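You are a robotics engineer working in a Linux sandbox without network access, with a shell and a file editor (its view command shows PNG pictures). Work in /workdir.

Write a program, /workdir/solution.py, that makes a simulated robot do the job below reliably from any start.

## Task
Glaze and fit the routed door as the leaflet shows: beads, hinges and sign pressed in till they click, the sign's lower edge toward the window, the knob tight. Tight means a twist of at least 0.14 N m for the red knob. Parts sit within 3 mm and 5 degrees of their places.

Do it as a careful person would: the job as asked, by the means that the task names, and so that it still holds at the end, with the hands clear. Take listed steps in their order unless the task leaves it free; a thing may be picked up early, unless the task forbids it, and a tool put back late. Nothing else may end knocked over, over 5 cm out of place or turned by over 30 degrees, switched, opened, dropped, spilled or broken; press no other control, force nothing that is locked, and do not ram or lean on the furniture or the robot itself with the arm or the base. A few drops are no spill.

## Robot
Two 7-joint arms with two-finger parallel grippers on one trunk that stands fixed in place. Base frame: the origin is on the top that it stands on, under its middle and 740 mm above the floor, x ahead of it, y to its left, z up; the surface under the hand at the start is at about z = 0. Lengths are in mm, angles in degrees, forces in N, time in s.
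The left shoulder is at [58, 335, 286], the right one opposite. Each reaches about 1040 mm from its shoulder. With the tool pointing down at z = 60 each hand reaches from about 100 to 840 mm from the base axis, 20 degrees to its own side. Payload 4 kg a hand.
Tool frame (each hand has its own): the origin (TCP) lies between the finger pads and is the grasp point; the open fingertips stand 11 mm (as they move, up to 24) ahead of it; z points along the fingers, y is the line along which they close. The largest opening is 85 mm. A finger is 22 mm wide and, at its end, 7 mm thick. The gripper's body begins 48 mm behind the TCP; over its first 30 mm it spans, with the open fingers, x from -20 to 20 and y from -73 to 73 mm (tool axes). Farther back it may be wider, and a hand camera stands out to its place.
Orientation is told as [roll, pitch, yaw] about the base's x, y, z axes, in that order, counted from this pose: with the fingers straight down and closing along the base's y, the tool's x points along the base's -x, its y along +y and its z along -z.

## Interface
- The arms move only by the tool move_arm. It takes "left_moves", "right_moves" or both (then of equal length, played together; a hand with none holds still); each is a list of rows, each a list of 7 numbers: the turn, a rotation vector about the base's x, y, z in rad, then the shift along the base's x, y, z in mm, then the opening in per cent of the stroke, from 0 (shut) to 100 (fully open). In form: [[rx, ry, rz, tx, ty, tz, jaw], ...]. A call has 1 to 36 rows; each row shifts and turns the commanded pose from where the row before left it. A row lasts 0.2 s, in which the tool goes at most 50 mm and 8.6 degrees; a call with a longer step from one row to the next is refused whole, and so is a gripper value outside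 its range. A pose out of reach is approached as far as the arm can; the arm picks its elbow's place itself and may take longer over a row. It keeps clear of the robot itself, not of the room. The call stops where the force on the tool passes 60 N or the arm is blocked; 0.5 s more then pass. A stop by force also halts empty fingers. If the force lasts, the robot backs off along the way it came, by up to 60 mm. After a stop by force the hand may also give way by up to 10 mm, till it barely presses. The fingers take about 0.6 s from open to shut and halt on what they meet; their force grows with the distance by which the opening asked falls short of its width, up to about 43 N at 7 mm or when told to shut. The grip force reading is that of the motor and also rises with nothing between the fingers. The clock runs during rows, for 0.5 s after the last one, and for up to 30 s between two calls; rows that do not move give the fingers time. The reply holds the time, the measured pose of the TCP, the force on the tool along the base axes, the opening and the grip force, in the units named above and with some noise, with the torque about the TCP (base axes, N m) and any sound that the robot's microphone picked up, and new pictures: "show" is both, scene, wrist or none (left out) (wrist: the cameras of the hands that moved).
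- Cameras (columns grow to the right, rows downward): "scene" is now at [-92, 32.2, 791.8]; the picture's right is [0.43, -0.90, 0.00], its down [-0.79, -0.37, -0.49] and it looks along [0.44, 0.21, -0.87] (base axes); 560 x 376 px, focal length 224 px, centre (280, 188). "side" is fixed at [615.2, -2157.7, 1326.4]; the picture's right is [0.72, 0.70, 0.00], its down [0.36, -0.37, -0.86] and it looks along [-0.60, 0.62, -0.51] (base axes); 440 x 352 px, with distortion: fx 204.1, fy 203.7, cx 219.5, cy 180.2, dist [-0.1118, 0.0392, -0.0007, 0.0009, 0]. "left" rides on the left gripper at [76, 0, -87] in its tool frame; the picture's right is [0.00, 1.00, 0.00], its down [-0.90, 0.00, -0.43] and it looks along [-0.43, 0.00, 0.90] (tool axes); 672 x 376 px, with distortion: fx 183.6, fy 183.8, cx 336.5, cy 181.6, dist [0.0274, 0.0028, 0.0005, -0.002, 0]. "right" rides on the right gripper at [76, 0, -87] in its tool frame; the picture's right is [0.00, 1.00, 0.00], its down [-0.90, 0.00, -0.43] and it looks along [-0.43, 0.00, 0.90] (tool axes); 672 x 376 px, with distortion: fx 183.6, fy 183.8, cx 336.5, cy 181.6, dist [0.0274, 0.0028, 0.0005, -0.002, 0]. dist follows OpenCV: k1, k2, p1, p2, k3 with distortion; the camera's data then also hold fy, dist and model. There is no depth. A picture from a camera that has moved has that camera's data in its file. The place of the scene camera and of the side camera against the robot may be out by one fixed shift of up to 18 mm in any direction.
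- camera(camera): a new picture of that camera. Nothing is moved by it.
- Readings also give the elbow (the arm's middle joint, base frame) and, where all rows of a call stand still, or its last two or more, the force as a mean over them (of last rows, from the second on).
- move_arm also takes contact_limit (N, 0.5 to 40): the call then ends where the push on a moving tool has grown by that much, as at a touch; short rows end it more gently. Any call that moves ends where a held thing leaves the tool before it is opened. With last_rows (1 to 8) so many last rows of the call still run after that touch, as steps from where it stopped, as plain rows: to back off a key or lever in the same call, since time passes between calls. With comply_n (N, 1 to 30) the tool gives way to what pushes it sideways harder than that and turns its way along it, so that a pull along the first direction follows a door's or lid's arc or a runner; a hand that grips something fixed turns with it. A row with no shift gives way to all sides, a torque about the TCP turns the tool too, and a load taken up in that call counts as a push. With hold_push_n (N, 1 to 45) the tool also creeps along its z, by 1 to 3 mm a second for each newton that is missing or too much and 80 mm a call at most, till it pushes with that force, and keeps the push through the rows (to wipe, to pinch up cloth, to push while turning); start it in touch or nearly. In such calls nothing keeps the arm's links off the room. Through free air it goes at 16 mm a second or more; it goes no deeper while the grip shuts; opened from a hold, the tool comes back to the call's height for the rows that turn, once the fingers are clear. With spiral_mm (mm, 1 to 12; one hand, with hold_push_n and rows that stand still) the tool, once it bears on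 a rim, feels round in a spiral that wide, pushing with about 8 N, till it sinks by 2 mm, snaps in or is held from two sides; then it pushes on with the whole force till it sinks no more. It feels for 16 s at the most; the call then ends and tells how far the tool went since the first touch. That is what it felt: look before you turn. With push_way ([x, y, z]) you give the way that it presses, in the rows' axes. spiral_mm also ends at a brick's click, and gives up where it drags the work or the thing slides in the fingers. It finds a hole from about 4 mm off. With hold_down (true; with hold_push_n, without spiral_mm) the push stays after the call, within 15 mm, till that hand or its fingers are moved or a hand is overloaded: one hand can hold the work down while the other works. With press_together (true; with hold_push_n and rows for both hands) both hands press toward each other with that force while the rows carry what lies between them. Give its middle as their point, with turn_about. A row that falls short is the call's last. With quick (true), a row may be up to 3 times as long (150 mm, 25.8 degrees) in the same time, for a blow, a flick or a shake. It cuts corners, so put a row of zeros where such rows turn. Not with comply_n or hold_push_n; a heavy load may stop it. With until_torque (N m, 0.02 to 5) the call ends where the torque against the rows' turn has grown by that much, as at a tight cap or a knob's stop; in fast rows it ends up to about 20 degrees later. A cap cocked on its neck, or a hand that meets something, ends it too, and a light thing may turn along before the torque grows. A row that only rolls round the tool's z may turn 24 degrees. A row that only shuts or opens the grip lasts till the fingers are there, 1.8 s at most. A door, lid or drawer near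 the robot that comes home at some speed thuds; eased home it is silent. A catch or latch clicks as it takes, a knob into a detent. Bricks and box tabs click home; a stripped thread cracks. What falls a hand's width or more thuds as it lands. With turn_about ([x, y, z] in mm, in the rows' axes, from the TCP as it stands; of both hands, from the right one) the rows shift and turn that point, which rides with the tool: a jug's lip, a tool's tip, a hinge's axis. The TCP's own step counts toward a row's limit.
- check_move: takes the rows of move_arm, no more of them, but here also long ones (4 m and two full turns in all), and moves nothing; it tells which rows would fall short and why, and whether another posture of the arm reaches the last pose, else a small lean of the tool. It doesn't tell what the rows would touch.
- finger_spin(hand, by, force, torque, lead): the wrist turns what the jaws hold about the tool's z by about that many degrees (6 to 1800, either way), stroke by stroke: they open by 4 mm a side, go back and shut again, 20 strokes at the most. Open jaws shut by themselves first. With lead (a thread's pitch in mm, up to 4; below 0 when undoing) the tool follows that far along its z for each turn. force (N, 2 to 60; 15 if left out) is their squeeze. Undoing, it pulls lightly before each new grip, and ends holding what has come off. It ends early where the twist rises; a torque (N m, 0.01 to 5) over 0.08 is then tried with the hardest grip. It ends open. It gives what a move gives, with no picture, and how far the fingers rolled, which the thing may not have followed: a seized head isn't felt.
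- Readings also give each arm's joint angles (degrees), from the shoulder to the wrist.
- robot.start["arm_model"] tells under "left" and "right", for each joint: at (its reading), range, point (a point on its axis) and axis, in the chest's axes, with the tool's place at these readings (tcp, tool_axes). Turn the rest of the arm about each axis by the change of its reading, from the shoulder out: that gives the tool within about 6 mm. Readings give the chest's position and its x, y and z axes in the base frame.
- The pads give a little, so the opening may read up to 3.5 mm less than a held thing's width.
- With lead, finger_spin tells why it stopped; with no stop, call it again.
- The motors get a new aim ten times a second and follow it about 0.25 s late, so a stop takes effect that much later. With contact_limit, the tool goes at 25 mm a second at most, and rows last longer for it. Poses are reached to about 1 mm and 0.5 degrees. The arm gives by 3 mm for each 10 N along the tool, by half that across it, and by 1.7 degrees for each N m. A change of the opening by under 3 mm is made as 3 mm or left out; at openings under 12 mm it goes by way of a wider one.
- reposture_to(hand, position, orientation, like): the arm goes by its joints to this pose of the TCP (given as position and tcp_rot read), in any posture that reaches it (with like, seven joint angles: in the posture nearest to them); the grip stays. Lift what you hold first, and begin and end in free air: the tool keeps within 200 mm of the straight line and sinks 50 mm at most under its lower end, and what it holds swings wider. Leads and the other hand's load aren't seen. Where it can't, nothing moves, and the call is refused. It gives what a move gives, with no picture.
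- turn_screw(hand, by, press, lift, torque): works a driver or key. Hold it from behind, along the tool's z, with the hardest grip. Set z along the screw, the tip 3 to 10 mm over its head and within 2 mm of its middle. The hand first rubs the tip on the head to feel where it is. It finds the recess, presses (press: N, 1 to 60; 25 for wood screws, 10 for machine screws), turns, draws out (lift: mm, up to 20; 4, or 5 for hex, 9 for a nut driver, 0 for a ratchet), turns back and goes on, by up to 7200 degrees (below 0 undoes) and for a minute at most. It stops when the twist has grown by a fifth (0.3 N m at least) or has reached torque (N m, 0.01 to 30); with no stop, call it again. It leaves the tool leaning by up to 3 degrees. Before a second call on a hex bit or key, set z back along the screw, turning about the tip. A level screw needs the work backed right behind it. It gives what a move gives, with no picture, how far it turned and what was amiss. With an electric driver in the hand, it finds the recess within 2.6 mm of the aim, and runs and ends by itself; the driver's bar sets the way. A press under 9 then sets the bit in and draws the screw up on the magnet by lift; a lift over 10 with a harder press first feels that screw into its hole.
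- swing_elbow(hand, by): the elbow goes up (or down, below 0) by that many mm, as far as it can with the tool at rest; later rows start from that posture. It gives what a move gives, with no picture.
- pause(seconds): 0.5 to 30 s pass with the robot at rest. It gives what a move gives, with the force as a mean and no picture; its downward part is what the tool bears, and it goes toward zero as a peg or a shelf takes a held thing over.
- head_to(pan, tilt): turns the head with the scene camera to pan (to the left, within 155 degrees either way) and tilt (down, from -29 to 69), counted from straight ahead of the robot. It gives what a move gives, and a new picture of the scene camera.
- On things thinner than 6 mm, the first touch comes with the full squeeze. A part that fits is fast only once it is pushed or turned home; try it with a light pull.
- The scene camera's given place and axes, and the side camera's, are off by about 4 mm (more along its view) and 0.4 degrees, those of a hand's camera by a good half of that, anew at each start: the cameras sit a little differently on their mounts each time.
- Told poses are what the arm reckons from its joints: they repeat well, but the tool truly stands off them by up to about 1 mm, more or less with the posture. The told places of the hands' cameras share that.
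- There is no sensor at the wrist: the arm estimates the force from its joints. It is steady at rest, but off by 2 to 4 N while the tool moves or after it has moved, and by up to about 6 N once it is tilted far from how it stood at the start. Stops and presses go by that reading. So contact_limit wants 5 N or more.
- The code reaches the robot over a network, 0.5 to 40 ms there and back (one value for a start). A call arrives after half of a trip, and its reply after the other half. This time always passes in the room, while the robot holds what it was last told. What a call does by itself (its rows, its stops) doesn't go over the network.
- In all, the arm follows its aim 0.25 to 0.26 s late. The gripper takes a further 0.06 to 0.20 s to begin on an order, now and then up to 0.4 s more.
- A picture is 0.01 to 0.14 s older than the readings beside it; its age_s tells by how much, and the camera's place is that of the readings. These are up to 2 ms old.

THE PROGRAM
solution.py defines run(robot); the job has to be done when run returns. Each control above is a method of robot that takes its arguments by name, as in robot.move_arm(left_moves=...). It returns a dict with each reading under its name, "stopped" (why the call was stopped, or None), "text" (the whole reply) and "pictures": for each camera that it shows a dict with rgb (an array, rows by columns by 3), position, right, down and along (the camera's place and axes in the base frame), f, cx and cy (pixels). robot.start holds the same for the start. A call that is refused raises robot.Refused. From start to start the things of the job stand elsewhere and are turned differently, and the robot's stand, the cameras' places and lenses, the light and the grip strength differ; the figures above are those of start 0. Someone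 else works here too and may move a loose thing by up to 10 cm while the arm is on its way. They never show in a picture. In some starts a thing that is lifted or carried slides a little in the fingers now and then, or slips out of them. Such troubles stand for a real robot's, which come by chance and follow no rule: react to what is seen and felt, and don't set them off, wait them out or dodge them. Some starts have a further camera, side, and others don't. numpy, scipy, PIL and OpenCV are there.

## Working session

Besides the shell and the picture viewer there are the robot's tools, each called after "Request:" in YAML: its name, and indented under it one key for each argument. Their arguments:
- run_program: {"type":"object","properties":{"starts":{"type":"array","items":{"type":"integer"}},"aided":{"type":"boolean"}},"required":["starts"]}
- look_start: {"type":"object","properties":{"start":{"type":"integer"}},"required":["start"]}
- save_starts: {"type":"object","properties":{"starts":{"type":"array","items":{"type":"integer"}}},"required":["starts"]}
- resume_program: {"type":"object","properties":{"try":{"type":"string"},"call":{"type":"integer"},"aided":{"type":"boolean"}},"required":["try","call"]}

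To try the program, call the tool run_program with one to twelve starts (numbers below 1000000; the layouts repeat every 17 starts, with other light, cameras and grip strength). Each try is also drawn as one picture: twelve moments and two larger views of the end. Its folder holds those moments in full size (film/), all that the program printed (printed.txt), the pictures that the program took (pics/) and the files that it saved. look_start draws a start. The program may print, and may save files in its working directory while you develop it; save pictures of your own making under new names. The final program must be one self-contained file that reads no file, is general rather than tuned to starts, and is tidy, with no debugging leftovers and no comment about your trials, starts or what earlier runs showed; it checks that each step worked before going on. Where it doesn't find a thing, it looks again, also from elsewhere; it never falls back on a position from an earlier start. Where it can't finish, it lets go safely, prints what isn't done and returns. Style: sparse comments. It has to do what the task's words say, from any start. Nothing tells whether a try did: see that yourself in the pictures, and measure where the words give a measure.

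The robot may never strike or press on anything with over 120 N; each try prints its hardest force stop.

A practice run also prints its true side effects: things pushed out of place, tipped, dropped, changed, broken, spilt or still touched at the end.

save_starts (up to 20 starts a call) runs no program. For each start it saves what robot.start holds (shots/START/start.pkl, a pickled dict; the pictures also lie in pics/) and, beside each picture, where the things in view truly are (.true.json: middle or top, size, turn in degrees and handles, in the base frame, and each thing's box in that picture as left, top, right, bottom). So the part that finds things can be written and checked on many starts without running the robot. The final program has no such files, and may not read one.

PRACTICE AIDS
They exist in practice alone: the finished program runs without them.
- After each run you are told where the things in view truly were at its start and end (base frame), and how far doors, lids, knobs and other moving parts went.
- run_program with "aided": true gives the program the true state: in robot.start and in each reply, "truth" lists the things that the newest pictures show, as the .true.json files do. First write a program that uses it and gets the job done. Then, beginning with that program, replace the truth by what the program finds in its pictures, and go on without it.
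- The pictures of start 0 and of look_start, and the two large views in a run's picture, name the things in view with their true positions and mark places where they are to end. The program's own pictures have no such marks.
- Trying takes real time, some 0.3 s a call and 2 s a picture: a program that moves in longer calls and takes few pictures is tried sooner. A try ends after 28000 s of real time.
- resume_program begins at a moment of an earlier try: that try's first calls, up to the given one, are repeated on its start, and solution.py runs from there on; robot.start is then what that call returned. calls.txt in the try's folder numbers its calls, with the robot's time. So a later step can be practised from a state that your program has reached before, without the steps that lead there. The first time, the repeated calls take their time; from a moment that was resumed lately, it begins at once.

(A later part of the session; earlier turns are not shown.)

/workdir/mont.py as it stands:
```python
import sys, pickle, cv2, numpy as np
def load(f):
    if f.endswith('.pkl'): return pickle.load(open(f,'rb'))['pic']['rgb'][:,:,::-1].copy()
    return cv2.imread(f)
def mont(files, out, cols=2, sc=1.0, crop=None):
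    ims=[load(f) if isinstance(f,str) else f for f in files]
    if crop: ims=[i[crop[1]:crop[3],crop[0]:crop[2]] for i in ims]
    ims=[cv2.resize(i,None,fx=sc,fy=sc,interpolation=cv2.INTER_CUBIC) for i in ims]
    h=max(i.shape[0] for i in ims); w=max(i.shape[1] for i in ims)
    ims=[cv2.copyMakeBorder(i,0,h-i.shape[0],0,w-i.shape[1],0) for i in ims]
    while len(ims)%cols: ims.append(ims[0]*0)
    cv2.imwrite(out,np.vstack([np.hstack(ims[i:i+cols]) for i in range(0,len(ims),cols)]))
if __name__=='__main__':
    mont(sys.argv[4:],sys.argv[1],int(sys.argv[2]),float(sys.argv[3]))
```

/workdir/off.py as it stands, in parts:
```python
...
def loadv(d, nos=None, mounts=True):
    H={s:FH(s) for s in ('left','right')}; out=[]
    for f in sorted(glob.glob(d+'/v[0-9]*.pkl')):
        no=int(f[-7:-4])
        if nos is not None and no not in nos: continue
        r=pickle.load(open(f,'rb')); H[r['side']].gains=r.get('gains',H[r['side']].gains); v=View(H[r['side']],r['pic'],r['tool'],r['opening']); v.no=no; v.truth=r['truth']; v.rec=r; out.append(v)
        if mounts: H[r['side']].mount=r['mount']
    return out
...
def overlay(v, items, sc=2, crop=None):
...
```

```bash
cd /workdir && cat src/f_job.py
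```

```text
# ---------------------------------------------------------------- the job

APPROACHES = [(0, 0, -1)] + [(turn('z', way) @ turn('y', tilt))[:3, 2] * -1
                             for tilt in (14, 28) for way in range(0, 360, 45)]
CLOSE_SPOTS = ((-5, -90), (-5, 90), (80, 0))
NUDGES = ((0, 0), (0.9, 0.5), (-0.9, -0.5), (1.8, -0.5), (-1.8, 0.5))
STRIDES = (120, 80, 45, 30)


def clearance(load, twin, grip):
    """The gap between the hand that holds a load and the one that comes to take it."""
    taker = load.pose @ twin @ grip.tool
    return min(shape(load.grip.width + 12).gap(shape(grip.width + 16), taker) for shape in (gripper, fingers))


@functools.lru_cache(None)
def berths(room, hand):
    """Poses at which a hand can wait, each led by its cost."""
    side, options = np.sign(hand.shoulder[1]), []
    for way, twist, (out, z) in itertools.product(range(-75, 80, 15), range(60, 301, 30),
                                                  ((1, 190), (1, 300), (480, 330))):
        place = hand.shoulder + spread(out * turn('z', side * way)[:3, 0] + (0, 0, z + WRIST - hand.shoulder[2]))
        T = tool_pose((*place[:2], z), side * way - twist)
        if (risk := room.risk([(gripper(STROKE), T)])) < np.inf:
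            options.append((abs(way - 60) / 8 - z / 100 + out / 60 + risk, T))
    return options


def crowding(T, other, *busy):
    """The cost of waiting at a pose while the other arm reaches out to a point, or goes from one to the next."""
    arm = np.linspace([other.shoulder, busy[0]], busy[-1], 12).reshape(-1, 1, 3)
    ends = apply(T, [(0, 0, 0), np.multiply(CAMERA, 0.7)])
    return max(0, 320 - np.linalg.norm((arm - ends)[..., :2], axis=-1).min()) / 6


class Job:
    def __init__(self, robot):
        self.robot = robot
        self.hands = left, right = Hand(robot, 'left'), Hand(robot, 'right')
        left.other, right.other = right, left
        self.room, self.views, self.seating_costs = None, [], {}
        self.poor_berths = []   # where a hand was waiting when the other found no way
        self.kind = None        # of the part in work
        self.lead = None        # where it was last known to be
        self.doubted = 0        # where it last seemed to have gone from; if it is found there again, the light deceived
        self.misses = 0         # how often it has lain in its place without catching
        self.bumps = 0          # how often a finger has met something beside it
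        self.laid = []          # the ways in which it has been laid down for a new grip

    # ------------------------------------------------------------ getting about

    def routes(self, hand, goal, others):
        """Paths over everything to the goal, clear of these solids, the best first; a load goes as low as can be."""
        leans = max(lean(hand.pose), lean(goal)) > 20

        def route(level, bow):
            A, B = hand.above(hand.pose, level), hand.above(goal, level)
            way = hand.swing(A, B) if bow is None else hand.sweep(A, B, -bow * self.room.door[:3, 0])
            return [A] + [hand.above(T, level) for T in way] + [goal]

        def risk(level, bow):
            path = route(level, bow)
            worst = max(0, 45 - min(map(hand.slack, path))) / 3
            if leans and np.abs(np.diff([hand.posture(T) for T in path], axis=0)).max() > 90:
                worst += 30
            for T in path[1:-1]:
                solids = hand.solids(T)
                worst = max(worst, self.room.risk(solids))
                if worst == np.inf or hand.behind(T) or any(a.gap(b, inv(A) @ B) < 12 for a, A in solids
                                                            for b, B in others if apart(A, B)[0] < 350):
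                    return np.inf
            return worst

        levels = (58, 80, 105, 150, 220, 290)[1 if not hand.load else 0 if hand.load.sure else 3:]
        options = [(level / 12 + abs(bow) / 25 + 2 * leans, level, bow)
                   for level in levels for bow in (0, 70, 140, -90)]
        options += [(level / 12 + 3 * (not leans), level, None) for level in levels]
        return (route(level, bow) for _, level, bow in ranked(options, risk))

    def travel(self, hand, goal):
        hand.unwind()
        for path in itertools.islice(self.routes(hand, goal, hand.other.solids(hand.other.pose)), 4):
            if hand.can_follow(path):
                hand.parked = False
                return hand.journey(path)
        raise NoWay(f'the {hand.side} hand found no way')

    def nuisance(self, hand, T, busy):
        """The cost of a hand's waiting at a pose while the other one goes to these poses and rises from them."""
        links = np.vstack([hand.other.links(raised(S, z)) for S in busy for z in (0, 100)])
        gap = np.linalg.norm(hand.links(T)[:, None] - links, axis=-1).min()
        return (crowding(T, hand.other, *(S[:3, 3] for S in busy)) + max(0, 150 - gap) / 2
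                + sum(max(0, 25 - np.linalg.norm((T - S)[:3, 3]) / 8) for S in self.poor_berths))

    def park(self, hand, busy, suits=None):
        """Take the hand aside, away from the poses at which the other is to work."""
        options = [(cost + abs(hand.winding(T) - hand.wound()) / 60, T) for cost, T in berths(self.room, hand)]
        best = ranked(options, lambda T: self.nuisance(hand, T, busy) + self.room.risk(hand.solids(T)))
        places = (T for _, T in itertools.islice(best, 30))
        for T in itertools.islice(filter(suits, places) if suits else places, 6):
            if hand.parked and not suits and self.nuisance(hand, hand.pose, busy) < self.nuisance(hand, T, busy) + 5:
                return
            with contextlib.suppress(NoWay):
                self.travel(hand, T)
                hand.parked = True
                return
        raise NoWay(f'the {hand.side} hand found no place to wait')

    def hindrance(self, hand, busy):
        """The cost of a hand's working at a point from which the other can't get well away."""
        return min((crowding(T, hand, busy) for _, T in berths(self.room, hand.other)), default=0)

    def send(self, hand, goal):
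        """Take the hand to the goal, and the other out of its way first."""
        def passable(others):
            return any(self.routes(hand, goal, others))

        other, busy = hand.other, (hand.pose, goal)
        hand.unwind()
        if not passable([]):
            raise NoWay(f'the {hand.side} hand found no way')
        if not other.parked or self.nuisance(other, other.pose, busy) > 12:
            try:
                self.park(other, busy)
            except NoWay:
                self.park(hand, [other.pose])
                self.park(other, busy[1:])
        if not passable(other.solids(other.pose)):
            self.park(other, busy, lambda T: passable(other.solids(T)))
        self.travel(hand, goal)

    # ------------------------------------------------------------ looking

    def look(self, hand):
        view = hand.picture()
        view.hide(gripper(round(hand.other.opening)), hand.other.pose, 3)
        if self.room:
            self.mark(view)
        return view

    def mark(self, view):
        for T in self.room.leaflets:
            view.hide(LEAFLET, T, 4)
        for kind, place in self.room.parts:
            if kind is HINGE or self.kind is not HINGE:     # brass is told well from the parts that it may lie on
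                view.hide(kind.shape, self.room.door @ place, 2)
        view.masks['brass'] = brass_mask(view.masks, grown(view.drawn(DOOR, self.room.door), 2))

    def outlooks(self, point, spots, distance, hands, shun):
        """Hands and poses whose camera stands at these spots over the point, the best first."""
        options, hindrance = [], {hand: self.hindrance(hand, point) for hand in hands}
        for hand, approach, yaw, scale in itertools.product(hands, APPROACHES, range(0, 360, 20), (1, 0.65)):
            base = tool_pose(point, yaw, approach)
            poses = [base @ shift(*(np.array([scale * x, scale * y, -distance]) - CAMERA)) for x, y in spots]
            cost = (lean(base) / 5 + 14 * (1 - scale) + abs(hand.winding(poses[0]) - hand.wound()) / 120
                    + np.linalg.norm((point - hand.shoulder)[:2]) / 120 + hand.parked + sum(map(hand.strain, poses))
                    + np.ptp([hand.winding(T) for T in poses]) / 60 + hindrance[hand]
                    + sum(max(0, 90 - apart(base, view.tool)[1]) / 4 + 3 * (view.hand is hand) for view in shun))
            options.append((cost, hand, poses))
        return ranked(options, lambda hand, poses: sum(self.room.risk(hand.solids(T)) for T in poses))

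    def inspect(self, point, spots=CLOSE_SPOTS, distance=205, hands=None, shun=()):
        for _, hand, poses in itertools.islice(self.outlooks(point, spots, distance, hands or self.hands, shun), 10):
            try:
                views = []
                for T in poses:
                    self.send(hand, T)
                    views.append(self.look(hand))
                self.views += views
                return views
            except NoWay:
                pass
        raise NoWay('found no place to look from')

    def begin(self):
        """Find the door and the furniture, and fit each hand's camera to the door."""
        door = None
        for yaw in (0, 70, -70, 180):
            for hand in self.hands:
                high = placed(hand.pose, (*hand.pose[:2, 3], 340))
                arm = spread(hand.arm(tool_pose((min(high[0, 3], 300), *high[1:3, 3]), yaw)))
                goal = tool_pose(hand.shoulder + arm - (0, 0, WRIST), yaw)
                with contextlib.suppress(NoWay):
                    if hand.can_follow(path := [high] + hand.sweep(high, goal)):
                        hand.journey(path)
                self.views.append(self.look(hand))
            if (door := find_door(self.views)) is not None:
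                break
        else:
            raise Trouble('the door was not found')
        self.room = Room(door, self.views, [hand.shoulder for hand in self.hands])
        for view in self.views:
            self.mark(view)
        for hand in self.hands[::-1]:
            self.calibrate(hand)
        self.room.relief = Relief(self.room.chart, self.views, self.views, self.room.known())

    def calibrate(self, hand):
        views = []
        for spots in (((20, -100), (20, 100)), ((-10, 40),), ((40, -40),), ((20, -100), (20, 100))):
            views += self.inspect(apply(self.room.door, (0, 0, FACE)), spots, 185, [hand], views[1:])
            if len(views) >= 4:
                door, misfit = fitted(door_edges, self.room.door, views, firmness((5, 5, 0.05), (0.01, 0.01, 3)),
                                      (8, 4, 2, 1.5, 1.5), calibrate=hand)
                if misfit < 0.5:
                    self.room.door = door
                    return
        raise Trouble(f'the {hand.side} camera could not be fitted to the door')

    def forget(self, kind, T):
        """Blank a place in the pictures so far: what they show there is no longer true."""
        for view in self.views:
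            view.hide(kind.shape, T, 5)

    def survey(self, point):
        self.views = self.views[-9:]
        with contextlib.suppress(NoWay):
            self.inspect(point, ((30, 0),), 380)

    def locate(self, kind):
        """Find a loose part; gives its pose and the close views of it."""
        lead, self.lead, tried = self.lead, None, []
        if lead is not None:
            for _ in range(2):
                if found := self.examine(kind, np.r_[lead[:2, 3], 12], tried, [lead]):
                    return found
            self.survey(lead[:3, 3])
        chart = Chart(self.room.door, *WORK_AREA, 3.5)
        sweeps = [(x, y) for y in (0, -330, 380) for x in (-180, 120)]
        for sweep in range(2 * len(sweeps)):
            spots = chart.matches(self.views, kind.colour, (9, 22, 34), kind.pattern, kind.yaws, 0.3, 30)
            spots.sort(key=lambda spot: apart(spot[1], self.room.door)[0] / 4000 - spot[0])
            for spot in [T for score, T in spots[:2] if score > 0.6 - 0.03 * sweep]:
                if found := self.examine(kind, spot[:3, 3], tried):
                    return found
                for view in self.views:
                    view.masks[kind.colour][grown(view.drawn(kind.shape, spot), 3)] = 0
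            self.survey(apply(self.room.door, (*sweeps[sweep % len(sweeps)], 0)))
        raise Trouble(f'no {kind.name} was found')

    def examine(self, kind, point, tried, expected=()):
        """Look closely at a place, from a side not yet tried; gives the part there and the views of it, or None."""
        try:
            views = self.inspect(point, shun=[view for at, view in tried if np.linalg.norm(at - point) < 60])
            tried.append((point, views[-1]))
            part = recognised(kind, views, point, expected)
            if part is not None and self.room.holds(part):
                unread = kind is SIGN and not any(legibility(part @ flip, views) for flip in FLIPS)
                if unread or np.linalg.norm((part[:3, 3] - point)[:2]) > 45:
                    views = self.inspect(point := apply(part, kind.middle))
                    part = recognised(kind, views, point, [part])
        except NoWay:
            return None
        return (part, views) if part is not None and self.room.holds(part) else None

    def recheck(self, hand):
        """Look at the load, which may have slid in the fingers; gives the view without it."""
        view = self.look(hand)
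        kind, grip, pose, _ = hand.load
        held = view.tool @ pose
        seen = refitted(kind, held, [view], firmness((0.02, 0.02, 4), 0.02, inv(pose)), (8, 5, 3, 2, 1.5))
        before, after = likeness(kind, held, [view]), likeness(kind, seen, [view])
        trace('in hand', view.no, (inv(view.tool) @ seen)[:3, 3] - pose[:3, 3], 'like', before, after)
        if kind not in BEADS and after > before + 0.03 and apart(held, seen)[0] < 9:
            held = seen
        hand.load = Load(kind, grip, inv(view.tool) @ held)
        if likeness(kind, held, [view]) < (0.72 if kind in BEADS else 0.5):
            hand.load = hand.load._replace(sure=False)
            raise Trouble(f'the {kind.name} has shifted in the fingers')
        trace('legibility', kind is SIGN and (legibility(held, [view]), legibility(held @ turn('z', 180), [view])))
        if kind is SIGN and (flip := readable(held, [view], 0.15)) is not LEVEL:
            hand.load = Load(kind, grip, hand.load.pose @ flip)
            raise Trouble('the sign was the wrong way round')
        view.hide(kind.shape, held, 3)
        return view

    def refit_door(self, view):
        for kind, place in self.room.parts:
            view.hide(kind.shape, self.room.door @ place, 2)
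        door, misfit = fitted(door_edges, self.room.door, [view], firmness((2, 2, 0.3), (0.03, 0.03, 1)), (3, 2, 1.5))
        trace('door', offset_deg(inv(self.room.door) @ door)[[0, 1, 5]], misfit)
< truncated lines 282-413 >
...tips."""
        def prospect(move):
            way = [shift(*move * t) @ part for t in (0.5, 1)]
            if min(kind.body.gap(DOOR, inv(T) @ self.room.door) for T in way) < 2:
                return np.inf
            return (self.room.risk([(kind.body, T) for T in way], relief)
                    + least(self.picks(kind, way[-1], relief, target)))

        moves = [(far / 10, far * turn('z', way)[:3, 0]) for way in range(0, 360, 45) for far in (35, 70)]
        top = shift(*kind.summit(part))
        tips = [(abs(pitch) / 7 + hand.parked, hand,
                 top @ turn('z', yaw) @ turn('y', pitch) @ shift(-PAD * np.sign(pitch), 0, tip_reach(0)) @ DOWN)
                for hand in self.hands for yaw in range(0, 360, 15) for pitch in (0, -12, 12, -24, 24)]
        for _, move in itertools.islice(ranked(moves, prospect), 3):
            options = ranked(tips, lambda hand, T: sum(self.cost(hand, S, 0, relief) for S in (T, shift(*move) @ T)))
            for _, hand, T in itertools.islice(options, 4):
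                trace('drag', hand.side, move, _, lean(T), yaw_of(T))
                with contextlib.suppress(NoWay):
                    hand.open_to(0)
                    self.send(hand, backed(T, 45))
                    self.forget(kind, part)
                    self.lead = shift(*move) @ part
                    if hand.feel(raised(T, 8), raised(T, -6)) and abs((hand.pose - T)[2, 3]) < 3:
                        hand.feel(raised(hand.aim, -1.5), force=15)
                        hand.feel(shift(*move) @ hand.aim, force=15)
                    return hand.back_off()

    def grasp(self, hand, kind, part, grip, views, tie):
        """From just before the part: look, go in gently and shut the fingers."""
        seen = refitted(kind, part, views, tie)
        trace('pregrasp', views[-1].no, offset_deg(inv(part @ grip.tool) @ seen @ grip.tool), 'like', likeness(kind, part, views), likeness(kind, seen, views))
        if likeness(kind, part, views) < 0.5 or likeness(kind, seen, views) < 0.68:
            seen, doubted, self.doubted = part, self.doubted, apply(part, kind.middle)
            if np.linalg.norm(doubted - self.doubted) > 3:
                raise Trouble(f'the {kind.name} has moved')
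        goal = seen @ grip.tool
        hand.follow([backed(goal, 32)])
        hand.feel(goal)
        off = (inv(hand.pose) @ goal)[:3, 3]
        if np.linalg.norm(off) > 2.5:
            trace('met', off)
            self.bumps += 1
            hand.snags.append(goal)
            hand.back_off()
            raise Trouble(f'a finger met something beside the {kind.name}')
        opening = hand.opening
        hand.open_to(0)
        trace('shut', hand.opening, 'off', off)
        if not -4.5 < hand.opening - grip.width < 2.5:
            hand.open_to(max(hand.opening + 6, opening))
            hand.back_off()
            raise Trouble(f'the grip on the {kind.name} failed')
        hand.load = Load(kind, grip, shift(off[0], 0, off[2]) @ inv(grip.tool))

    def hand_over(self, giver, X, twin, grip):
        def agreement(T):
            return sum(likeness(kind, T, [view]) for view in views)

        taker, kind = giver.other, giver.load.kind
        trace('handover', X[:3, 3], 'at', grip.tool[0, 3], 'pitch', lean(grip.tool))
        self.send(giver, X @ inv(giver.load.pose))
        taker.prepare(grip.width + 16)
        self.travel(taker, backed(X @ twin @ grip.tool, 60) @ shift(x=-45))
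        views = [self.look(taker), self.look(giver)]
        tie = firmness((3, 0.5, 4), (0.2, 5, 0.3), inv(giver.load.pose))
        pads = shift(z=tip_reach(giver.load.grip.width) - 4)
        swings = [giver.pose @ pads @ turn('y', swing) @ inv(pads) @ giver.load.pose for swing in range(-72, 73, 8)]
        swings = sorted(swings, key=agreement)[-3:]
        part = max((refitted(kind, T, views, tie, (8, 5, 3, 2)) for T in swings), key=agreement)
        trace('swung', views[0].no, offset_deg(inv(giver.pose @ pads) @ part @ inv(giver.load.pose) @ pads), 'like', [round(likeness(kind, part, [v]), 2) for v in views])
        giver.load = giver.load._replace(pose=inv(giver.pose) @ part, sure=likeness(kind, part, views) > 0.7)
        if not giver.load.sure or clearance(giver.load, twin, grip) < 3 or taker.strain(part @ twin @ grip.tool) > 20:
            raise Trouble(f'the {kind.name} has swung in the fingers')
        taker.follow([backed(part @ twin @ grip.tool, 45)])
        try:
            self.grasp(taker, kind, part @ twin, grip, [views[0], self.look(taker)],
                       firmness((2, 0.5, 2), (0.2, 2, 0.3), inv(part @ twin) @ giver.pose))
        except Trouble:
            giver.load = giver.load and giver.load._replace(sure=False)
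            taker.back_off(30)
            raise
        giver.release(12)
        giver.back_off(60)

    def set_down(self, hand, T, way):
        trace('set down', way, lean(T))
        self.send(hand, raised(T, 20 if hand.load.sure else 90))
        self.laid.append(way)
        hand.feel(raised(T, -8))
        self.lead = hand.pose @ hand.load.pose
        hand.release(10)
        hand.back_off()

    def seat(self, hand, twin, target):
        """Put the load into its place and make it fast."""
        kind = hand.load.kind
        lift = kind.rim + 9 - kind.foot(target)

        def holding(offset):
            return self.room.door @ target @ offset @ inv(hand.load.pose @ twin)

        self.send(hand, holding(shift(z=lift)))
        self.lead, hand.clicked = self.room.door @ target, False
        try:
            if not (self.lead_in if kind in BEADS else self.drop_in)(hand, holding, lift):
                hand.load = hand.load._replace(sure=False)
                raise Trouble(f'the {kind.name} did not go in')
            trace('  end', offset_deg(inv(self.room.door @ target) @ hand.pose @ hand.load.pose @ twin))
            hand.release()
        except Slipped:
            if not hand.clicked:
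                raise
        hand.back_off()
        return hand.clicked or self.secure(kind, target)

    def drop_in(self, hand, holding, lift):
        """Let the load straight down, and feel round for its place where it catches on the rim."""
        kind = hand.load.kind

        def height():
            trace('  at', offset_deg(inv(holding(LEVEL)) @ hand.pose), hand.stopped[:40])
            return (hand.pose - holding(LEVEL))[2, 3]

        def driven(slack, *forces):
            return hand.clicked or height() < kind.proud + slack and (not kind.snaps or hand.press(*forces))

        for n, (x, y) in enumerate(NUDGES):
            self.refit_door(self.recheck(hand))
            slack = 3.5 + n * kind.snaps
            hand.feel(holding(shift(x, y, lift)), holding(shift(x, y, -9)))
            if driven(slack, 28):
                return True
            hand.grope()
            if driven(slack, 28, 40) or height() < 1:
                return True
            hand.follow([holding(shift(x, y, lift))])
        return False

    def lead_in(self, hand, holding, lift):
        """Set one end of a bead in and against its wall, lay it level, slide it to the side and press."""
        self.refit_door(self.recheck(hand))
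        kind, home = hand.load.kind, holding(LEVEL)
        half, dip = kind.shape.corners[:, 0].max(), 5.5 if kind is LONG_BEAD else 8.5
        along, inward = ((holding(shift(*way)) - home)[:3, 3] for way in np.eye(3)[:2])
        low = lift - 9 - dip

        def slanted(end, z):
            heel = shift(end * half, 0, dip - 8.5)
            slant = turn('y', end * np.degrees((dip + 10) / 2 / half))
            return holding(shift(-5 * end, 2.5, z) @ heel @ slant @ inv(heel))

        end = min((1, -1), key=lambda end: 3 * slanted(end, 0)[2, 3] + min(hand.strain(slanted(end, lift)), 99))
        hand.follow([slanted(end, lift)])
        hand.feel(slanted(end, low))
        trace('  in', end, offset_deg(inv(slanted(end, low)) @ hand.pose), hand.stopped[:40])
        if not hand.feel(shift(*17 * end * along) @ hand.aim, step=1.5, force=8):
            return False
        x = (hand.pose - slanted(end, 0))[:3, 3] @ along - 5 * end
        trace('  wall', x, hand.stopped[:40])
        hand.follow([holding(shift(x + 0.4 * end, 2.5, low))])
        hand.feel(raised(hand.aim, -lift), step=1.5)
        trace('  down', (hand.pose - home)[:3, 3] @ np.c_[along, inward, (0, 0, 1)], hand.stopped[:40])
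        for force in (28, 38):
            if not hand.clicked:
                hand.follow([raised(hand.aim, 1.2)])
                hand.feel(shift(*-7 * inward) @ hand.aim, step=1.0, force=force / 2.5)
                trace('  side', (hand.pose - home)[:3, 3] @ np.c_[along, inward, (0, 0, 1)], hand.stopped[:40])
                hand.press(force)
        return True

    def secure(self, kind, target):
        """Drive home a part that lies in its place, and feel whether it is down."""
        place = self.room.door @ target
        if kind is KNOB:
            self.tighten(place)
        options = [(grip.cost + 3 * hand.parked + abs(hand.winding(T) - hand.wound()) / 100, hand, T)
                   for hand, twin, grip in itertools.product(self.hands, kind.twins, kind.touches)
                   if lean(T := place @ twin @ grip.tool) < 30]
        for _, hand, T in itertools.islice(ranked(options, lambda hand, T: self.cost(hand, T, 0)), 6):
            with contextlib.suppress(NoWay):
                self.send(hand, raised(T, 45))
                hand.open_to(0)
                hand.clicked = False
                hand.follow([raised(T, 20)])
                hand.feel(raised(T, -8))
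                trace('touch', hand.pose[2, 3] - T[2, 3])
                if kind.snaps and hand.stopped and hand.pose[2, 3] - T[2, 3] < kind.proud + 1:
                    hand.press(30, 40)
                height = hand.pose[2, 3] - T[2, 3]
                trace('secure', kind.name, height, hand.clicked)
                hand.back_off()
                return hand.clicked if kind.snaps else abs(height) < 2
        raise Trouble(f'the fitted {kind.name} could not be reached')

    def strokes(self, place):
        """Hands, strides and wrist poses for turning the knob; near a shoulder a slight lean makes room."""
        grip, head, options = KNOB.grips[0], apply(place, (0, 0, HEAD + 1)), []
        away = min(((head - hand.shoulder) * (1, 1, 0) for hand in self.hands), key=np.linalg.norm)
        for hand, slant, yaw, stride in itertools.product(self.hands, (0, 0.04), range(0, 360, 10),
                                                          STRIDES[min(self.misses, 3):]):
            axis = shift(*head) @ leaning(slant * unit(away) + (0, 0, 1))
            stroke = [axis @ turn('z', yaw - roll) @ shift(z=-HEAD) @ grip.tool
                      for roll in (0, -20, stride / 3, stride * 2 / 3, stride + 20)]
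            if hand.winding(stroke[1]) < hand.winding(stroke[-1]):
                options.append((1200 / stride + 75 * slant + 3 * hand.parked
                                + abs(hand.winding(stroke[0]) - hand.wound()) / 100, hand, stride, stroke))
        return ranked(options, lambda hand, _, stroke: sum(self.cost(hand, T, grip.width + 12) for T in stroke))

    def tighten(self, place):
        for _, hand, stride, (start, *_) in itertools.islice(self.strokes(place), 8):
            hand.prepare(KNOB.grips[0].width + 12)
            with contextlib.suppress(NoWay):
                self.send(hand, backed(start, 30))
                try:
                    return hand.screw(start, stride)
                finally:
                    hand.back_off()
        raise Trouble('the knob could not be reached on its stud')

    def take_a_way(self, ways):
        for _, act in itertools.islice(ways, 10):
            with contextlib.suppress(NoWay):
                return act()
        raise NoWay('found no way on with the part in hand')

    def advance(self, kind, target):
        """Take the next step with a part; True when it is fitted."""
        for hand in self.hands:
            if hand.load:
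                return self.take_a_way(self.ways_on(hand, hand.load, target))
        part, views = self.locate(kind)
        trace('found', kind.name, part[:3, 3], offset_deg(part)[3:], 'like', likeness(kind, part, views), [v.no for v in views], grain(part, views) if kind in BEADS else '')
        if in_place := kind.lies_at(part, place := self.room.door @ target):
            self.lead, self.misses = part, self.misses + 1
            if (done := self.secure(kind, target)) or kind is KNOB:
                return done
            if kind in BEADS:       # it catches only the right way up, and its grain may mislead
                upright = part[2, 2] > 0 and self.misses % 2
                part = place @ shift(y=(inv(place) @ part)[1, 3]) @ ROLLS[0 if upright else 3]
        hand = self.fetch(kind, part, views, target)
        if in_place and kind.snaps and hand.feel(raised(hand.aim, 8), step=1.0):
            hand.release()
            hand.back_off()
            return True
        self.lead = None
        return False

    def fit(self, kind, target):
        self.kind, self.lead, self.seating_costs, self.poor_berths, self.laid = kind, None, {}, [], []
        self.misses = self.bumps = troubles = 0
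        for _ in range(30):
            try:
                if self.advance(kind, target):
                    return self.room.parts.append((kind, target))
            except (Trouble, self.robot.Refused) as trouble:
                trace('TROUBLE', trouble)
                if isinstance(trouble, Slipped):
                    self.lead = trouble.place
                if isinstance(trouble, NoWay):
                    self.poor_berths += [hand.pose for hand in self.hands if hand.parked]
                if (troubles := troubles + 1) > 11:
                    raise
        raise Trouble(f'the {kind.name} would not stay in its place')

    def finish(self):
        """Lay down whatever is still held, and take the hands away."""
        for hand in self.hands:
            with contextlib.suppress(Trouble):
                if hand.load:
                    self.take_a_way(self.set_downs(hand, hand.load))
            with contextlib.suppress(Trouble):
                if hand.load:
                    hand.feel(placed(hand.pose, (*hand.pose[:2, 3], 0)))
                    hand.release()
                    hand.back_off()
        for hand in self.hands * bool(self.room):
            with contextlib.suppress(Trouble):
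                self.park(hand, [self.room.door @ DOWN])


def run(robot):
    job = Job(robot)
    todo = [(kind, target) for kind, targets in STEPS for target in targets]
    try:
        job.begin()
        while todo:
            job.fit(*todo[0])
            del todo[0]
    except (Trouble, robot.Refused) as trouble:
        print(f'Stopped: {trouble}. Not done: {", ".join(kind.name for kind, _ in todo)}.')
    with contextlib.suppress(robot.Refused):
        job.finish()
```

```bash
cd /workdir && ls runs/055_start189 runs/055_start189/pics | head -40; cat runs/055_start189/*.txt | grep -iE "bead" | grep -vE "^\[" | head -20
```

```text
runs/055_start189:
calls.txt
film
film.png
pics
printed.txt
solution.py
state0.pkl
state1.pkl
state2.pkl
state3.pkl
trace.txt
v001.pkl
v002.pkl
v003.pkl
v004.pkl
v005.pkl
v006.pkl
v007.pkl
v008.pkl
v009.pkl
v010.pkl
v011.pkl
v012.pkl
v013.pkl
v014.pkl
v015.pkl
v016.pkl
v017.pkl
v018.pkl
v019.pkl
v020.pkl
v021.pkl
v022.pkl
v023.pkl
v024.pkl
v025.pkl
v026.pkl
v027.pkl
v028.pkl
FAILED long bead the long bead could not be reached
```

```bash
cd /workdir && sed -n 280,416p src/f_job.py
```

```text
        door, misfit = fitted(door_edges, self.room.door, [view], firmness((2, 2, 0.3), (0.03, 0.03, 1)), (3, 2, 1.5))
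        trace('door', offset_deg(inv(self.room.door) @ door)[[0, 1, 5]], misfit)
        if misfit < 0.5:
            self.room.door = shift(*door[:2, 3]) @ turn('z', heading(door[:2, 0]))

    # ------------------------------------------------------------ planning

    def cost(self, hand, T, opening, relief=None):
        """What speaks against the hand's closing or opening at this pose, and coming to it from above."""
        cost = hand.strain(T) + (hand.strain(backed(T, 45)) + hand.strain(raised(T, 60))) / 2
        if cost < np.inf:
            cost += self.room.squeeze(opening, T)
        if cost < np.inf:
            cost += self.room.risk([(gripper(opening), S) for S in (T, raised(backed(T, 45), 35))], relief)
        return cost

    def seatings(self, hand, load, target):
        """Ways for the hand to bring its load straight to the target."""
        options = []
        for twin in load.kind.twins * load.grip.fits:
            T = self.room.door @ target @ inv(load.pose @ twin)
            if lean(T) < 32:
                options.append((0, T, functools.partial(self.seat, hand, twin, target)))
        return ((cost, act) for cost, _, act in ranked(options, lambda T, _: self.cost(hand, T, load.grip.width + 8)))

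    def meetings(self, giver, held, taker, taken):
        """Poses of a part in the air at which both hands can hold it, given their tools' poses in its frame."""
        down, across = unit(held[:3, 2] + taken[:3, 2]), unit(held[:3, 2] - taken[:3, 2])
        frame = np.eye(4)
        frame[:3, :3] = [across, np.cross(-down, across), -down]
        facing = heading(taker.shoulder - giver.shoulder)
        options = []
        for x, y, yaw in itertools.product((300, 230, 370), (0, -70, 70, 140), (0, -25, 25, -50, 50)):
            X = shift(x, y, 95) @ turn('z', facing + yaw) @ frame
            options.append((giver.strain(X @ held) + taker.strain(X @ taken) + taker.strain(backed(X @ taken, 60))
                            + abs(yaw) / 25 + abs(y) / 70 + abs(x - 300) / 70, X))
        tools = held, taken, backed(taken, 60)
        return ranked(options, lambda X: self.room.risk([(gripper(30), X @ T) for T in tools]))

    def handovers(self, giver, load, target):
        """Ways to pass the load to the other hand, in a grip that serves better."""
        taker, kind, held = giver.other, load.kind, inv(load.pose)
        options = []
        for twin, grip in itertools.product(kind.twins * (kind in (*BEADS, SIGN)), kind.grips):
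            taken = twin @ grip.tool
            if (abs(held[0, 3] - taken[0, 3]) > 30 and 25 < angle(held[:3, 2], taken[:3, 2]) < 115
                    and (grip.fits or lean(held) - lean(grip.tool) > 45)):
                options.append((12 + grip.cost + 40 * (not grip.fits), twin, grip))

        def extra(twin, grip):
            if (gap := clearance(load, twin, grip)) < 6:
                return np.inf
            if (key := (taker, id(grip))) not in self.seating_costs:
                self.seating_costs[key] = least(self.seatings(taker, Load(kind, grip, inv(grip.tool)), target))
            return max(0, 14 - gap) / 2 + min(self.seating_costs[key], 30)

        passes = list(itertools.islice(ranked(options, extra), 4))
        meetings = [(cost + more, X, twin, grip) for cost, twin, grip in passes
                    for more, X in itertools.islice(self.meetings(giver, held, taker, twin @ grip.tool), 2)]
        for cost, *how in sorted(meetings, key=lambda meeting: meeting[0]):
            yield cost, functools.partial(self.hand_over, giver, *how)

    def set_downs(self, hand, load):
        """Ways to lay the load on the door's bare end, as upright as can be."""
        kind, options = load.kind, []
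        y, room = (-72, 60) if kind is PANE else (-123, 28)
        askew = [placed(turn(axis, tilt) @ DOWN @ load.pose, (0, 0, 0)) for axis in 'xy' for tilt in range(-45, 46, 15)]
        drops = kind.drops + [(70 + min(kind.tilt(T, rest) for rest in kind.rests), T) for T in askew]
        for (n, (cost, rest)), twin, x, yaw in itertools.product(enumerate(drops), kind.twins, (0, -30), FULL_TURN):
            spot = kind.resting(shift(x, y) @ turn('z', yaw) @ rest @ shift(*-kind.middle), FACE)
            corners = apply(spot, kind.body.corners)
            T = self.room.door @ spot @ inv(load.pose @ twin)
            if np.abs(corners[:, 1] - y).max() < room and corners[:, 0].min() > -100 and lean(T) < 50:
                if yaw % 180 and min(kind.tilt(rest, other) for other in kind.rests) > 5:
                    cost += 24 if yaw < 180 else 8      # it would tip off the door's end, or against the bead
                way = n, yaw % 180
                options.append((40 + cost + 10 * self.laid.count(way) + (lean(T) / 15) ** 2, T, way))
        for cost, T, way in ranked(options, lambda T, _: self.cost(hand, raised(T, 1), load.grip.width + 10)):
            yield cost, functools.partial(self.set_down, hand, T, way)

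    def ways_on(self, hand, load, target):
        if load.sure:
            yield from self.seatings(hand, load, target)
            yield from self.handovers(hand, load, target)
        yield from self.set_downs(hand, load)

    def picks(self, kind, part, relief, target):
        """Hands, grips and openings to take the part with, judged also by what has to follow."""
        options, onward = [], {}

        def entry(hand, part, grip):
            """The cost of going in with the fingers well open or, in a narrow place, only just; and that opening."""
            return min((cost + self.cost(hand, part @ grip.tool, opening, relief), opening)
                       for cost, opening in ((0, grip.width + 14), (5, grip.width + 7)))

        def sequel(hand, _part, grip, _opening):
            if (key := (hand, id(grip))) not in onward:
                onward[key] = least(self.ways_on(hand, Load(kind, grip, inv(grip.tool)), target))
            return onward[key] - 12 * (not grip.fits)

        for hand in self.hands:
            grips, base = [], hand.parked + self.hindrance(hand, part[:3, 3])
            for twin, grip in itertools.product(kind.twins, kind.grips):
                if lean(T := part @ twin @ grip.tool) < 50:
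                    grips.append((base + grip.cost + 12 * (not grip.fits) + (lean(T) / 18) ** 2
                                  + abs(hand.winding(T) - hand.wound()) / 200, hand, part @ twin, grip))
            best = itertools.islice(varied(ranked(grips, lambda *how: entry(*how)[0]), lambda way: id(way[-1])), 20)
            options += [(cost, *how, entry(*how)[1]) for cost, *how in best]
        return ranked(options, sequel)

    # ------------------------------------------------------------ handling

    def fetch(self, kind, part, views, target):
        relief = Relief(Chart(shift(*part[:2, 3]), (-180, 180), (-180, 180), 2.5), views, self.views,
                        self.room.known() + [(kind.body, part)])
        tried = []
        for _, hand, part, grip, opening in self.picks(kind, part, relief, target) if self.bumps < 3 else ():
            tried.append(hand)
            if tried.count(hand) > 4:
                continue
            trace('pick', hand.side, 'cost', _, 'lean', lean(part @ grip.tool), 'at', grip.tool[0, 3], 'fits', grip.fits, opening)
            hand.prepare(opening)
            with contextlib.suppress(NoWay):
                self.send(hand, backed(part @ grip.tool, 45))
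                self.forget(kind, part)
                self.lead = part
                self.grasp(hand, kind, part, grip, [self.look(hand)], firmness((2, 2, 0.2), (0.2, 0.2, 2), inv(part)))
                return hand
        self.bumps = 0
        self.drag(kind, part, relief, target)
        raise Trouble(f'the {kind.name} could not be reached')

    def drag(self, kind, part, relief, target):
        """Slide a part that can't be gripped where it lies to a better place, under the fingertips."""
        def prospect(move):
            way = [shift(*move * t) @ part for t in (0.5, 1)]
            if min(kind.body.gap(DOOR, inv(T) @ self.room.door) for T in way) < 2:
```

```bash
cd /workdir && cat src/b_models.py; cat off.py
```

```text
# ---------------------------------------------------------------- the robot

DOWN = np.diag([-1.0, 1.0, -1.0, 1.0])
UPPER_ARM, FOREARM, WRIST = 421.0, 314.0, 310.0
STROKE = 85.0
PAD = 11.0
CAMERA = (76.0, 0.0, -87.0)
MAST = [box((-100, 40), (-55, 60), (0, 100)),
        np.vstack([box((-78, -22), (-28, 28), (100,)), box((-188, -132), (-28, 28), (800,))])]


def tip_reach(opening):
    return np.interp(opening, (0, 20, 38, 59, 72, 85), (24.2, 24.2, 22.8, 19.3, 15.8, 11.0))


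@functools.lru_cache(None)
def gripper(opening):
    """Fingertips, fingers, links, palm, wrist and what stands out from it, in the tool frame."""
    tip, y = tip_reach(opening), opening / 2
    finger = [box((-PAD, PAD), (y, y + 7), (tip - 7, tip)),
              box((-PAD, PAD), (y, y + 13), (tip - 43, tip - 7)),
              np.vstack([box((-14, 14), (y, y + 33), (tip - 44,)), box((-19, 19), (5, 65 + y / 5), (-78, -98))])]
    return Shape([s * (1, side, 1) for s in finger for side in (1, -1)] + [
        box((-20, 20), (-42, 42), (-100, -57)),
        lathe((42, -100), (48, -WRIST - 45), sides=6),
        box((40, 100), (-15, 15), (-125, -82)),
        box((-56, -30), (-16, 16), (-125, -80)),
        box((40, 86), (-46, 46), (-182, -155))], step=25)


@functools.lru_cache(None)
def fingers(opening):
    return Shape(gripper(opening).solids[:7], step=8)


# ---------------------------------------------------------------- the door
# Its frame: origin on the bench under its middle, x toward the hinges, y toward the sign.

FACE = 24.0
GLASS_TOP = 16.0
REBATE = (58.0, 95.0)
POCKET = (50.8, 13.8)
POCKET_Y = 123.0
HOLES = [(79.0, y, FACE) for y in (-99.0, -71.0, 71.0, 99.0)]
STUD_X = -79.0
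PITCH = 1.0
WORK_AREA = ((-420, 400), (-555, 640))

DOOR = Shape([box((-114, 114), (-164, 164), (0, 6)), box((-100, 100), (-150, 150), (0, GLASS_TOP)),
              box((STUD_X - 3, STUD_X + 3), (-3, 3), (FACE, 36))]
             + [box((s * 58, s * 100), (-150, 150), (0, FACE)) for s in (1, -1)]
             + [box((-100, 100), (s * 95, s * 150), (0, FACE)) for s in (1, -1)]
             + [box((s * 75, s * 114), (t * 125, t * 164), (0, 20)) for s in (1, -1) for t in (1, -1)], step=100)
LEAFLET = Shape([np.vstack([box((0, 193), (-210, 210), (0,)), box((134,), (-210, 210), (265,))])], step=15)
PAGE = Shape([np.vstack([box((0, 1), (-210, 210), (0,)), box((134,), (-210, 210), (265,))])], step=10)


# ---------------------------------------------------------------- the parts

# A grip is the tool's pose in the part's frame; it fits if the part can be put into its place with it.
Grip = collections.namedtuple('Grip', 'tool width cost fits')


def pinches(seat, width, pitches, offsets=(0,), fits=False):
    """Grips across the y of a frame, with the fingertips no deeper than its origin."""
    return [Grip(seat @ shift(offset, 0, PAD * abs(np.sin(np.radians(pitch)))) @ turn('y', pitch) @ turn('z', flip)
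                 @ shift(z=tip_reach(width)) @ DOWN, width, (pitch / 10) ** 2 + fits * abs(offset) / 8, fits)
            for pitch in pitches for offset in offsets for flip in (0, 180)]


def clasps(middle, width, pitches, depth, fits=False):
    """Grips across y from all round a point, with the fingertips past it."""
    return [Grip(shift(*middle) @ turn('y', pitch) @ turn('z', flip) @ shift(z=tip_reach(width) - depth) @ DOWN,
                 width, 8 - depth + fits * (pitch / 8) ** 2, fits) for pitch in pitches for flip in (0, 180)]


def bar(length, width):
    """A chart pattern for a strip with nothing of its colour round it."""
    x, y = length / 2, width / 2
    return [(-x, x, -y, y, 1), (-x, x, y + 6, y + 14, -0.2), (-x, x, -y - 14, -y - 6, -0.2),
            (x + 8, x + 24, -y, y, -0.3), (-x - 24, -x - 8, -y, y, -0.3)]


class Kind:
    """A sort of part: its look, the ways it can lie (the right way up first), and how it can be held."""

    def __init__(self, name, colour, solids, pattern, yaws, spins, rests, twins, grips, unseen=(), rim=FACE,
                 proud=1.5, snaps=True, drops=()):
        self.name, self.colour, self.pattern, self.yaws, self.spins = name, colour, pattern, yaws, spins
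        self.rests, self.twins, self.grips = rests, twins, grips
        self.rim = rim          # the highest level that it has to clear on its way in
        self.proud = proud      # how high it stands in its place before it is driven home
        self.snaps = snaps
        # Ways to lay it down, each led by a cost; from some it tips over into a better rest.
        self.drops = [(cost, turn('y', pitch)) for pitch, cost in drops] or [(20 * n, T) for n, T in enumerate(rests)]
        self.shape = Shape(solids, step=2.5)
        self.body = Shape(solids + list(unseen), step=12)
        self.middle = self.shape.cloud.mean(0)
        self.touches = pinches(shift(*self.summit(np.eye(4), (0, 0, 0))), 0, LEANS)

    def summit(self, T, point=None):
        """Where it is met from above, over a point of its own: its middle unless told otherwise."""
        point = self.middle if point is None else np.array(point)
        depth = self.shape.hit(point + 100 * T[2, :3], point[None])[0]
        return apply(T, point) + (0, 0, 100 * (1 - depth))

    def foot(self, T):
        return apply(T, self.body.corners)[:, 2].min()

    def resting(self, T, level):
        return shift(z=level - self.foot(T)) @ T

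    def tilt(self, T, rest):
        """How far it lies from a rest."""
        return min(angle((T @ twin)[2, :3], rest[2, :3]) for twin in self.twins)

    def lies_at(self, T, place):
        if self is KNOB:        # on its stud, only its head is seen well
            x, y, z = apply(inv(place) @ T, (0, 0, HEAD))
            return np.hypot(x, y) < 8 and z > HEAD - 4
        x, y, z = (inv(place) @ T)[:3, 3]
        twist = min(apart(T @ twin, place)[1] for twin in (FLIPS if self in BEADS else self.twins))
        if self in BEADS:
            x /= 4      # its ends are hard to see there
        return np.hypot(x, y) < 3 and z < self.proud + 2 and twist < 4


LEVEL = np.eye(4)
LEANS = (0, -6, 6, -12, 12, -18, 18)
STEEP = LEANS + (-26, 26, -35, 35)
HALF_TURN = range(0, 180, 6)
FULL_TURN = range(0, 360, 30)
FLIPS = [LEVEL] + [turn(axis, 180) for axis in 'zxy']
ROLLS = [turn('x', roll) for roll in (0, 90, -90, 180)]


def bead(name, length, offsets, rim):
    return Kind(name, 'brown', [box((-length / 2, length / 2), (-5.5, 5.5), (-8.5, 8.5))], bar(length, 11), HALF_TURN,
                (0,), ROLLS, FLIPS[:2],
                pinches(shift(z=2), 11, LEANS, (0, -16, 16) + offsets, fits=True)
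                + [g for roll in ROLLS[1:3] for g in pinches(roll @ shift(z=-3.5), 17, STEEP, offsets)]
                + pinches(ROLLS[3] @ shift(z=2), 11, LEANS, (0,) + offsets[:2]), rim=rim, proud=2.0)


PANE = Kind('pane', 'green', [box((-33, 33), (-11, 11), (3, 15)), box((-11, 11), (-33, 33), (3, 15))],
            [(-33, 33, -11, 11, 0.5), (-11, 11, -33, 33, 0.5)]
            + [(x - 8, x + 8, y - 8, y + 8, -0.25) for x in (-27, 27) for y in (-27, 27)], range(0, 90, 10), (0,),
            [LEVEL], FLIPS[:2],
            [g for yaw in (0, 90) for g in pinches(shift(z=4.5) @ turn('z', yaw), 66, LEANS + (-24, 24), fits=True)],
            unseen=[box((-57, 57), (-94, 94), (0, 3))], proud=0.0, snaps=False)
GLASS = Shape(PANE.body.solids[2:], step=4)
LONG_BEAD = bead('long bead', 189, (-36, 36, -56, 56), FACE)
SHORT_BEAD = bead('short bead', 92, (-34, 34), 33.0)
BEADS = (LONG_BEAD, SHORT_BEAD)
GRAIN = (-6, -6, 1, 5, 4, 8)     # how much lighter a bead's side is 1 to 6 mm above its middle than below
SIGN = Kind('sign', 'green', [box((-49.8, 49.8), (-12.8, 12.8), (-5.8, 5.8))], bar(100, 20), HALF_TURN, (0,),
            ROLLS, [LEVEL],
            pinches(shift(z=-0.5), 26, LEANS, (0, -16, 16, -34, 34), fits=True)
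            + [g for roll in ROLLS[1:3] for g in pinches(roll @ shift(z=3), 12, STEEP, (0, -36, 36))]
            + pinches(ROLLS[3] @ shift(z=-3.5), 26, STEEP, (0, -36, 36))
            + pinches(ROLLS[3] @ shift(z=-0.5), 26, LEANS))
LETTERS = np.array([[c == '#' for c in row] for row in (
    '..########...##..##########...########..##########........####.....###.##########...',
    '..###........##..###....###...###..........###...........######....###.####....###..',
    '..########...##..#########.....#######.....###..........########...###.####....###..',
    '..###........##..###...###..........###....###.........##########..###.####...####..',
    '..###........##..###....###...########.....###.........###....###..###..#########...')], float)
HINGE = Kind('hinge', 'brass',
             [box((-10.9, 23.5), (-23.8, 23.8), (0, 3)), box((-6.8, 6.8), (-19.8, 19.8), (3, 10.4)),
              apply(shift(23.5, 0, 5.2) @ turn('x', 90), lathe((4.2, -23.8), (4.2, 23.8), sides=8)),
              box((23.8, 26), (-23.8, 23.8), (5.2, 23.6))],
             [(-16, 16, -16, 16, 1.3), (-44, 44, -44, 44, -0.6)], (0,), FULL_TURN,
             [turn('y', pitch) for pitch in (24.8, -50, 95, 204)], [LEVEL],
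             pinches(shift(z=4), 40, (0, -6, 6, -12, 12, -16, 16), fits=True)
             + [g for depth in (3, 8) for g in clasps((9, 0, 5), 48, range(0, 360, 12), depth)]
             + [g._replace(cost=g.cost + 10) for y, z, roll in ((0, 13, 0), (-14, 21, 90), (14, 21, -90))
                for g in pinches(shift(24.9, y, z) @ turn('x', roll) @ turn('z', 90), 2.2, STEEP)],
             unseen=[lathe((3.6, 0), (3.6, -8), (1.5, -10.5), sides=6) + (0, y, 0) for y in (-14, 14)], proud=9.0,
             drops=((24.8, 0), (45, 6), (5, 6), (70, 12), (-50, 20), (-60, 26), (105, 24), (120, 26), (204, 60)))
HEAD = 22.2     # from the knob's foot to the middle of its head
KNOB = Kind('knob', 'red',
            [lathe((8.6, 0), (8.6, 16)), lathe((9, 15), (16.1, 17.2), (16.1, 27.2), (12.2, 30.3), (1, 31))],
            [(-10, 10, -10, 10, 1.2), (-32, 32, -32, 32, -0.6)], (0,), FULL_TURN,
            [LEVEL, turn('y', 66), turn('y', 175)], [turn('z', yaw) for yaw in range(0, 360, 30)],
            clasps((0, 0, HEAD), 32, (0, -10, 10, -20, 20), 8, fits=True)
            + clasps((0, 0, HEAD), 32, (*range(30, 121, 15), 180), 6)
            + clasps((-3, 0, HEAD - 5.5), 32, (130, 140, 150), 6), rim=36.0, proud=6.4, snaps=False,
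            drops=((0, 0), (66, 20), (90, 24), (105, 32), (175, 70)))

STEPS = [(PANE, [shift(z=13)]),
         (LONG_BEAD, [shift(s * 52.2, 0, 24.5) @ turn('z', s * 90) for s in (1, -1)]),
         (SHORT_BEAD, [shift(0, s * 89.2, 24.5) @ turn('z', 90 + s * 90) for s in (1, -1)]),
         (SIGN, [shift(0, POCKET_Y, 26.8)]),
         (HINGE, [shift(77.7, y, FACE) for y in (85, -85)]),
         (KNOB, [shift(STUD_X, 0, FACE)])]


import glob, pickle, sys, types, time
exec(''.join(open(f).read() for f in sorted(glob.glob('src/*.py'))))
np.set_printoptions(precision=2, suppress=True, linewidth=170)
class FH:
    def __init__(s, side): s.side=side; s.mount=np.eye(4); s.gains=None
def loadv(d, nos=None, mounts=True):
    H={s:FH(s) for s in ('left','right')}; out=[]
    for f in sorted(glob.glob(d+'/v[0-9]*.pkl')):
        no=int(f[-7:-4])
        if nos is not None and no not in nos: continue
        r=pickle.load(open(f,'rb')); H[r['side']].gains=r.get('gains',H[r['side']].gains); v=View(H[r['side']],r['pic'],r['tool'],r['opening']); v.no=no; v.truth=r['truth']; v.rec=r; out.append(v)
        if mounts: H[r['side']].mount=r['mount']
    return out
def mosaic(views, frame, xs, ys, cell, z=0):
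    ch=Chart(frame,xs,ys,cell); P=apply(frame,ch.grid+(0,0,z)); best=np.zeros(P.shape[:2]); im=np.zeros(P.shape,np.uint8)
    for v in views:
        uv=v.pixels(P); w=v.sees(uv)/np.linalg.norm(P-v.pose[:3,3],axis=-1); m=w>best
        im[m]=sample(v.rgb,uv)[m]; best=np.maximum(best,w)
    return im[::-1,::-1,::-1].copy()
def overlay(v, items, sc=2, crop=None):
    im=v.rgb[...,::-1].copy(); im[~v.seen]=(im[~v.seen]*.6+(40,0,0)).astype(np.uint8)
    im=cv2.resize(im,None,fx=sc,fy=sc,interpolation=cv2.INTER_CUBIC); allp=[]
    for shape,T in items:
        pts=shape.outline(apply(inv(T),v.pose[:3,3]))[0] if isinstance(shape,Shape) else shape
        for p in (v.pixels(apply(T,pts))+.5)*sc-.5:
            cv2.circle(im,tuple(np.clip(p,-99,9999).round().astype(int)),1,(255,0,255),-1); allp.append(p)
    if crop:
        allp=np.array(allp); allp=allp[(allp>0).all(1)&(allp<im.shape[1::-1]).all(1)]
        c=np.clip(((allp.min(0)+allp.max(0))/2).astype(int)-crop*sc//2,0,np.array(im.shape[1::-1])-crop*sc); im=im[c[1]:c[1]+crop*sc,c[0]:c[0]+crop*sc]
    cv2.putText(im,str(getattr(v,'no','')),(3,14),0,.5,(255,255,255)); return im
from mont import mont
ML=shift(4.18,-1.11,3.49)@spin(np.radians((.18,-.16,-.22))); MR=shift(-.31,.07,-2.39)@spin(np.radians((-.25,.05,0)))
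def oldv(files,hand,opening=0):
    out=[]
    for f in files:
        d=pickle.load(open(f,'rb')); T=shift(*d['p']); T[:3,:3]=d['R']; v=View(hand,d['pic'],T,opening); v.no=f[-6:-4]; out.append(v)
    return out
def wire(v,S,T,sc=5,crop=100):
    eye=apply(inv(T),v.pose[:3,3]); ray=unit(eye-S.points)
    vis=(((ray*S.normals1).sum(1)>0)|((ray*S.normals2).sum(1)>0))&(S.hit(eye,S.points)>.997)
    return overlay(v,[(S.points[vis],T)],sc,crop)
def startviews(s):
    st=pickle.load(open(f'shots/{s}/start.pkl','rb')); st.setdefault('text',''); rb=types.SimpleNamespace(start=st); out=[]
    for side in ('left','right'):
        h=Hand(rb,side); v=View(h,st['pictures'][side],h.pose,h.opening); v.no=f'{s}{side[0]}'; out.append(v)
    return out
def things(s):
    import json; out={}
    for f in glob.glob(f'shots/{s}/pics/*.true.json'):
        for t in json.load(open(f))['things']: out[(t['name'],tuple(t['centre']))]=t
    return list(out.values())

KINDS={k.name:k for k,_ in STEPS}
def offset_deg(T): return np.r_[T[:3,3],np.degrees(rotvec(T))]
def marked(v):
    if v.rec.get('door') is not None:
        off=~grown(v.drawn(DOOR,v.rec['door']),2); v.masks['brass']=filled(v.masks['brass']|(v.masks['gleam']&off))
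    return v
```

```bash
cd /workdir && cat > t66.py <<'E'
from off import *
vs=loadv('runs/055_start189',[35,36,37,38,39])
ims=[cv2.resize(v.rgb[...,::-1],None,fx=1.3,fy=1.3) for v in vs]
mont(ims,'v/a.png',2,1)
vs=loadv('runs/055_start180',[66,67,68,69,70,71])
ims=[overlay(v,[],1) for v in vs]
mont(ims,'v/b.png',2,1)
E
python3 t66.py; grep -n -A14 "end" runs/055_start189/printed.txt | head; cat sm.py | head -40
```

```text
import sys,re,glob
# sm.py RUN [starts] : troubles only
for f in sorted(glob.glob(f'runs/{sys.argv[1]}_start*/trace.txt'),key=lambda f:int(re.search(r'start(\d+)',f).group(1))):
    s=re.search(r'start(\d+)',f).group(1)
    if sys.argv[2:] and s not in sys.argv[2:]: continue
    out=[]; step='-'; last=None; n=0; nchk=nhop=0
    for l in open(f):
        m=re.match(r'\[(\d+) (\d+)s cpu(\d+) w(\d+)\] +(.*)',l)
        if not m: continue
        c,t,cpu,w,txt=m.groups()
        if txt.startswith('STEP'): step=txt.split()[1]
        nchk+=txt.startswith('check'); nhop+=txt.startswith('hop ref')
        if txt.startswith(('TROUBLE','set down','GUARD')) or txt.startswith('>>') and not re.search('snap|torque asked|left the tool',txt):
            txt=re.sub(r' +',' ',txt.replace('TROUBLE ',''))[:90]
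            if (step,txt)==last: n+=1; out[-1]=re.sub(r' x\d+$','',out[-1])+f' x{n}'
            else: out.append(f'S{step}@{c} {txt}'); last=(step,txt); n=1
    print(f'== {s}: {c} calls {t}s cpu{cpu} w{w} step {step} checks {nchk} hoprefs {nhop}:', '; '.join(out))
```

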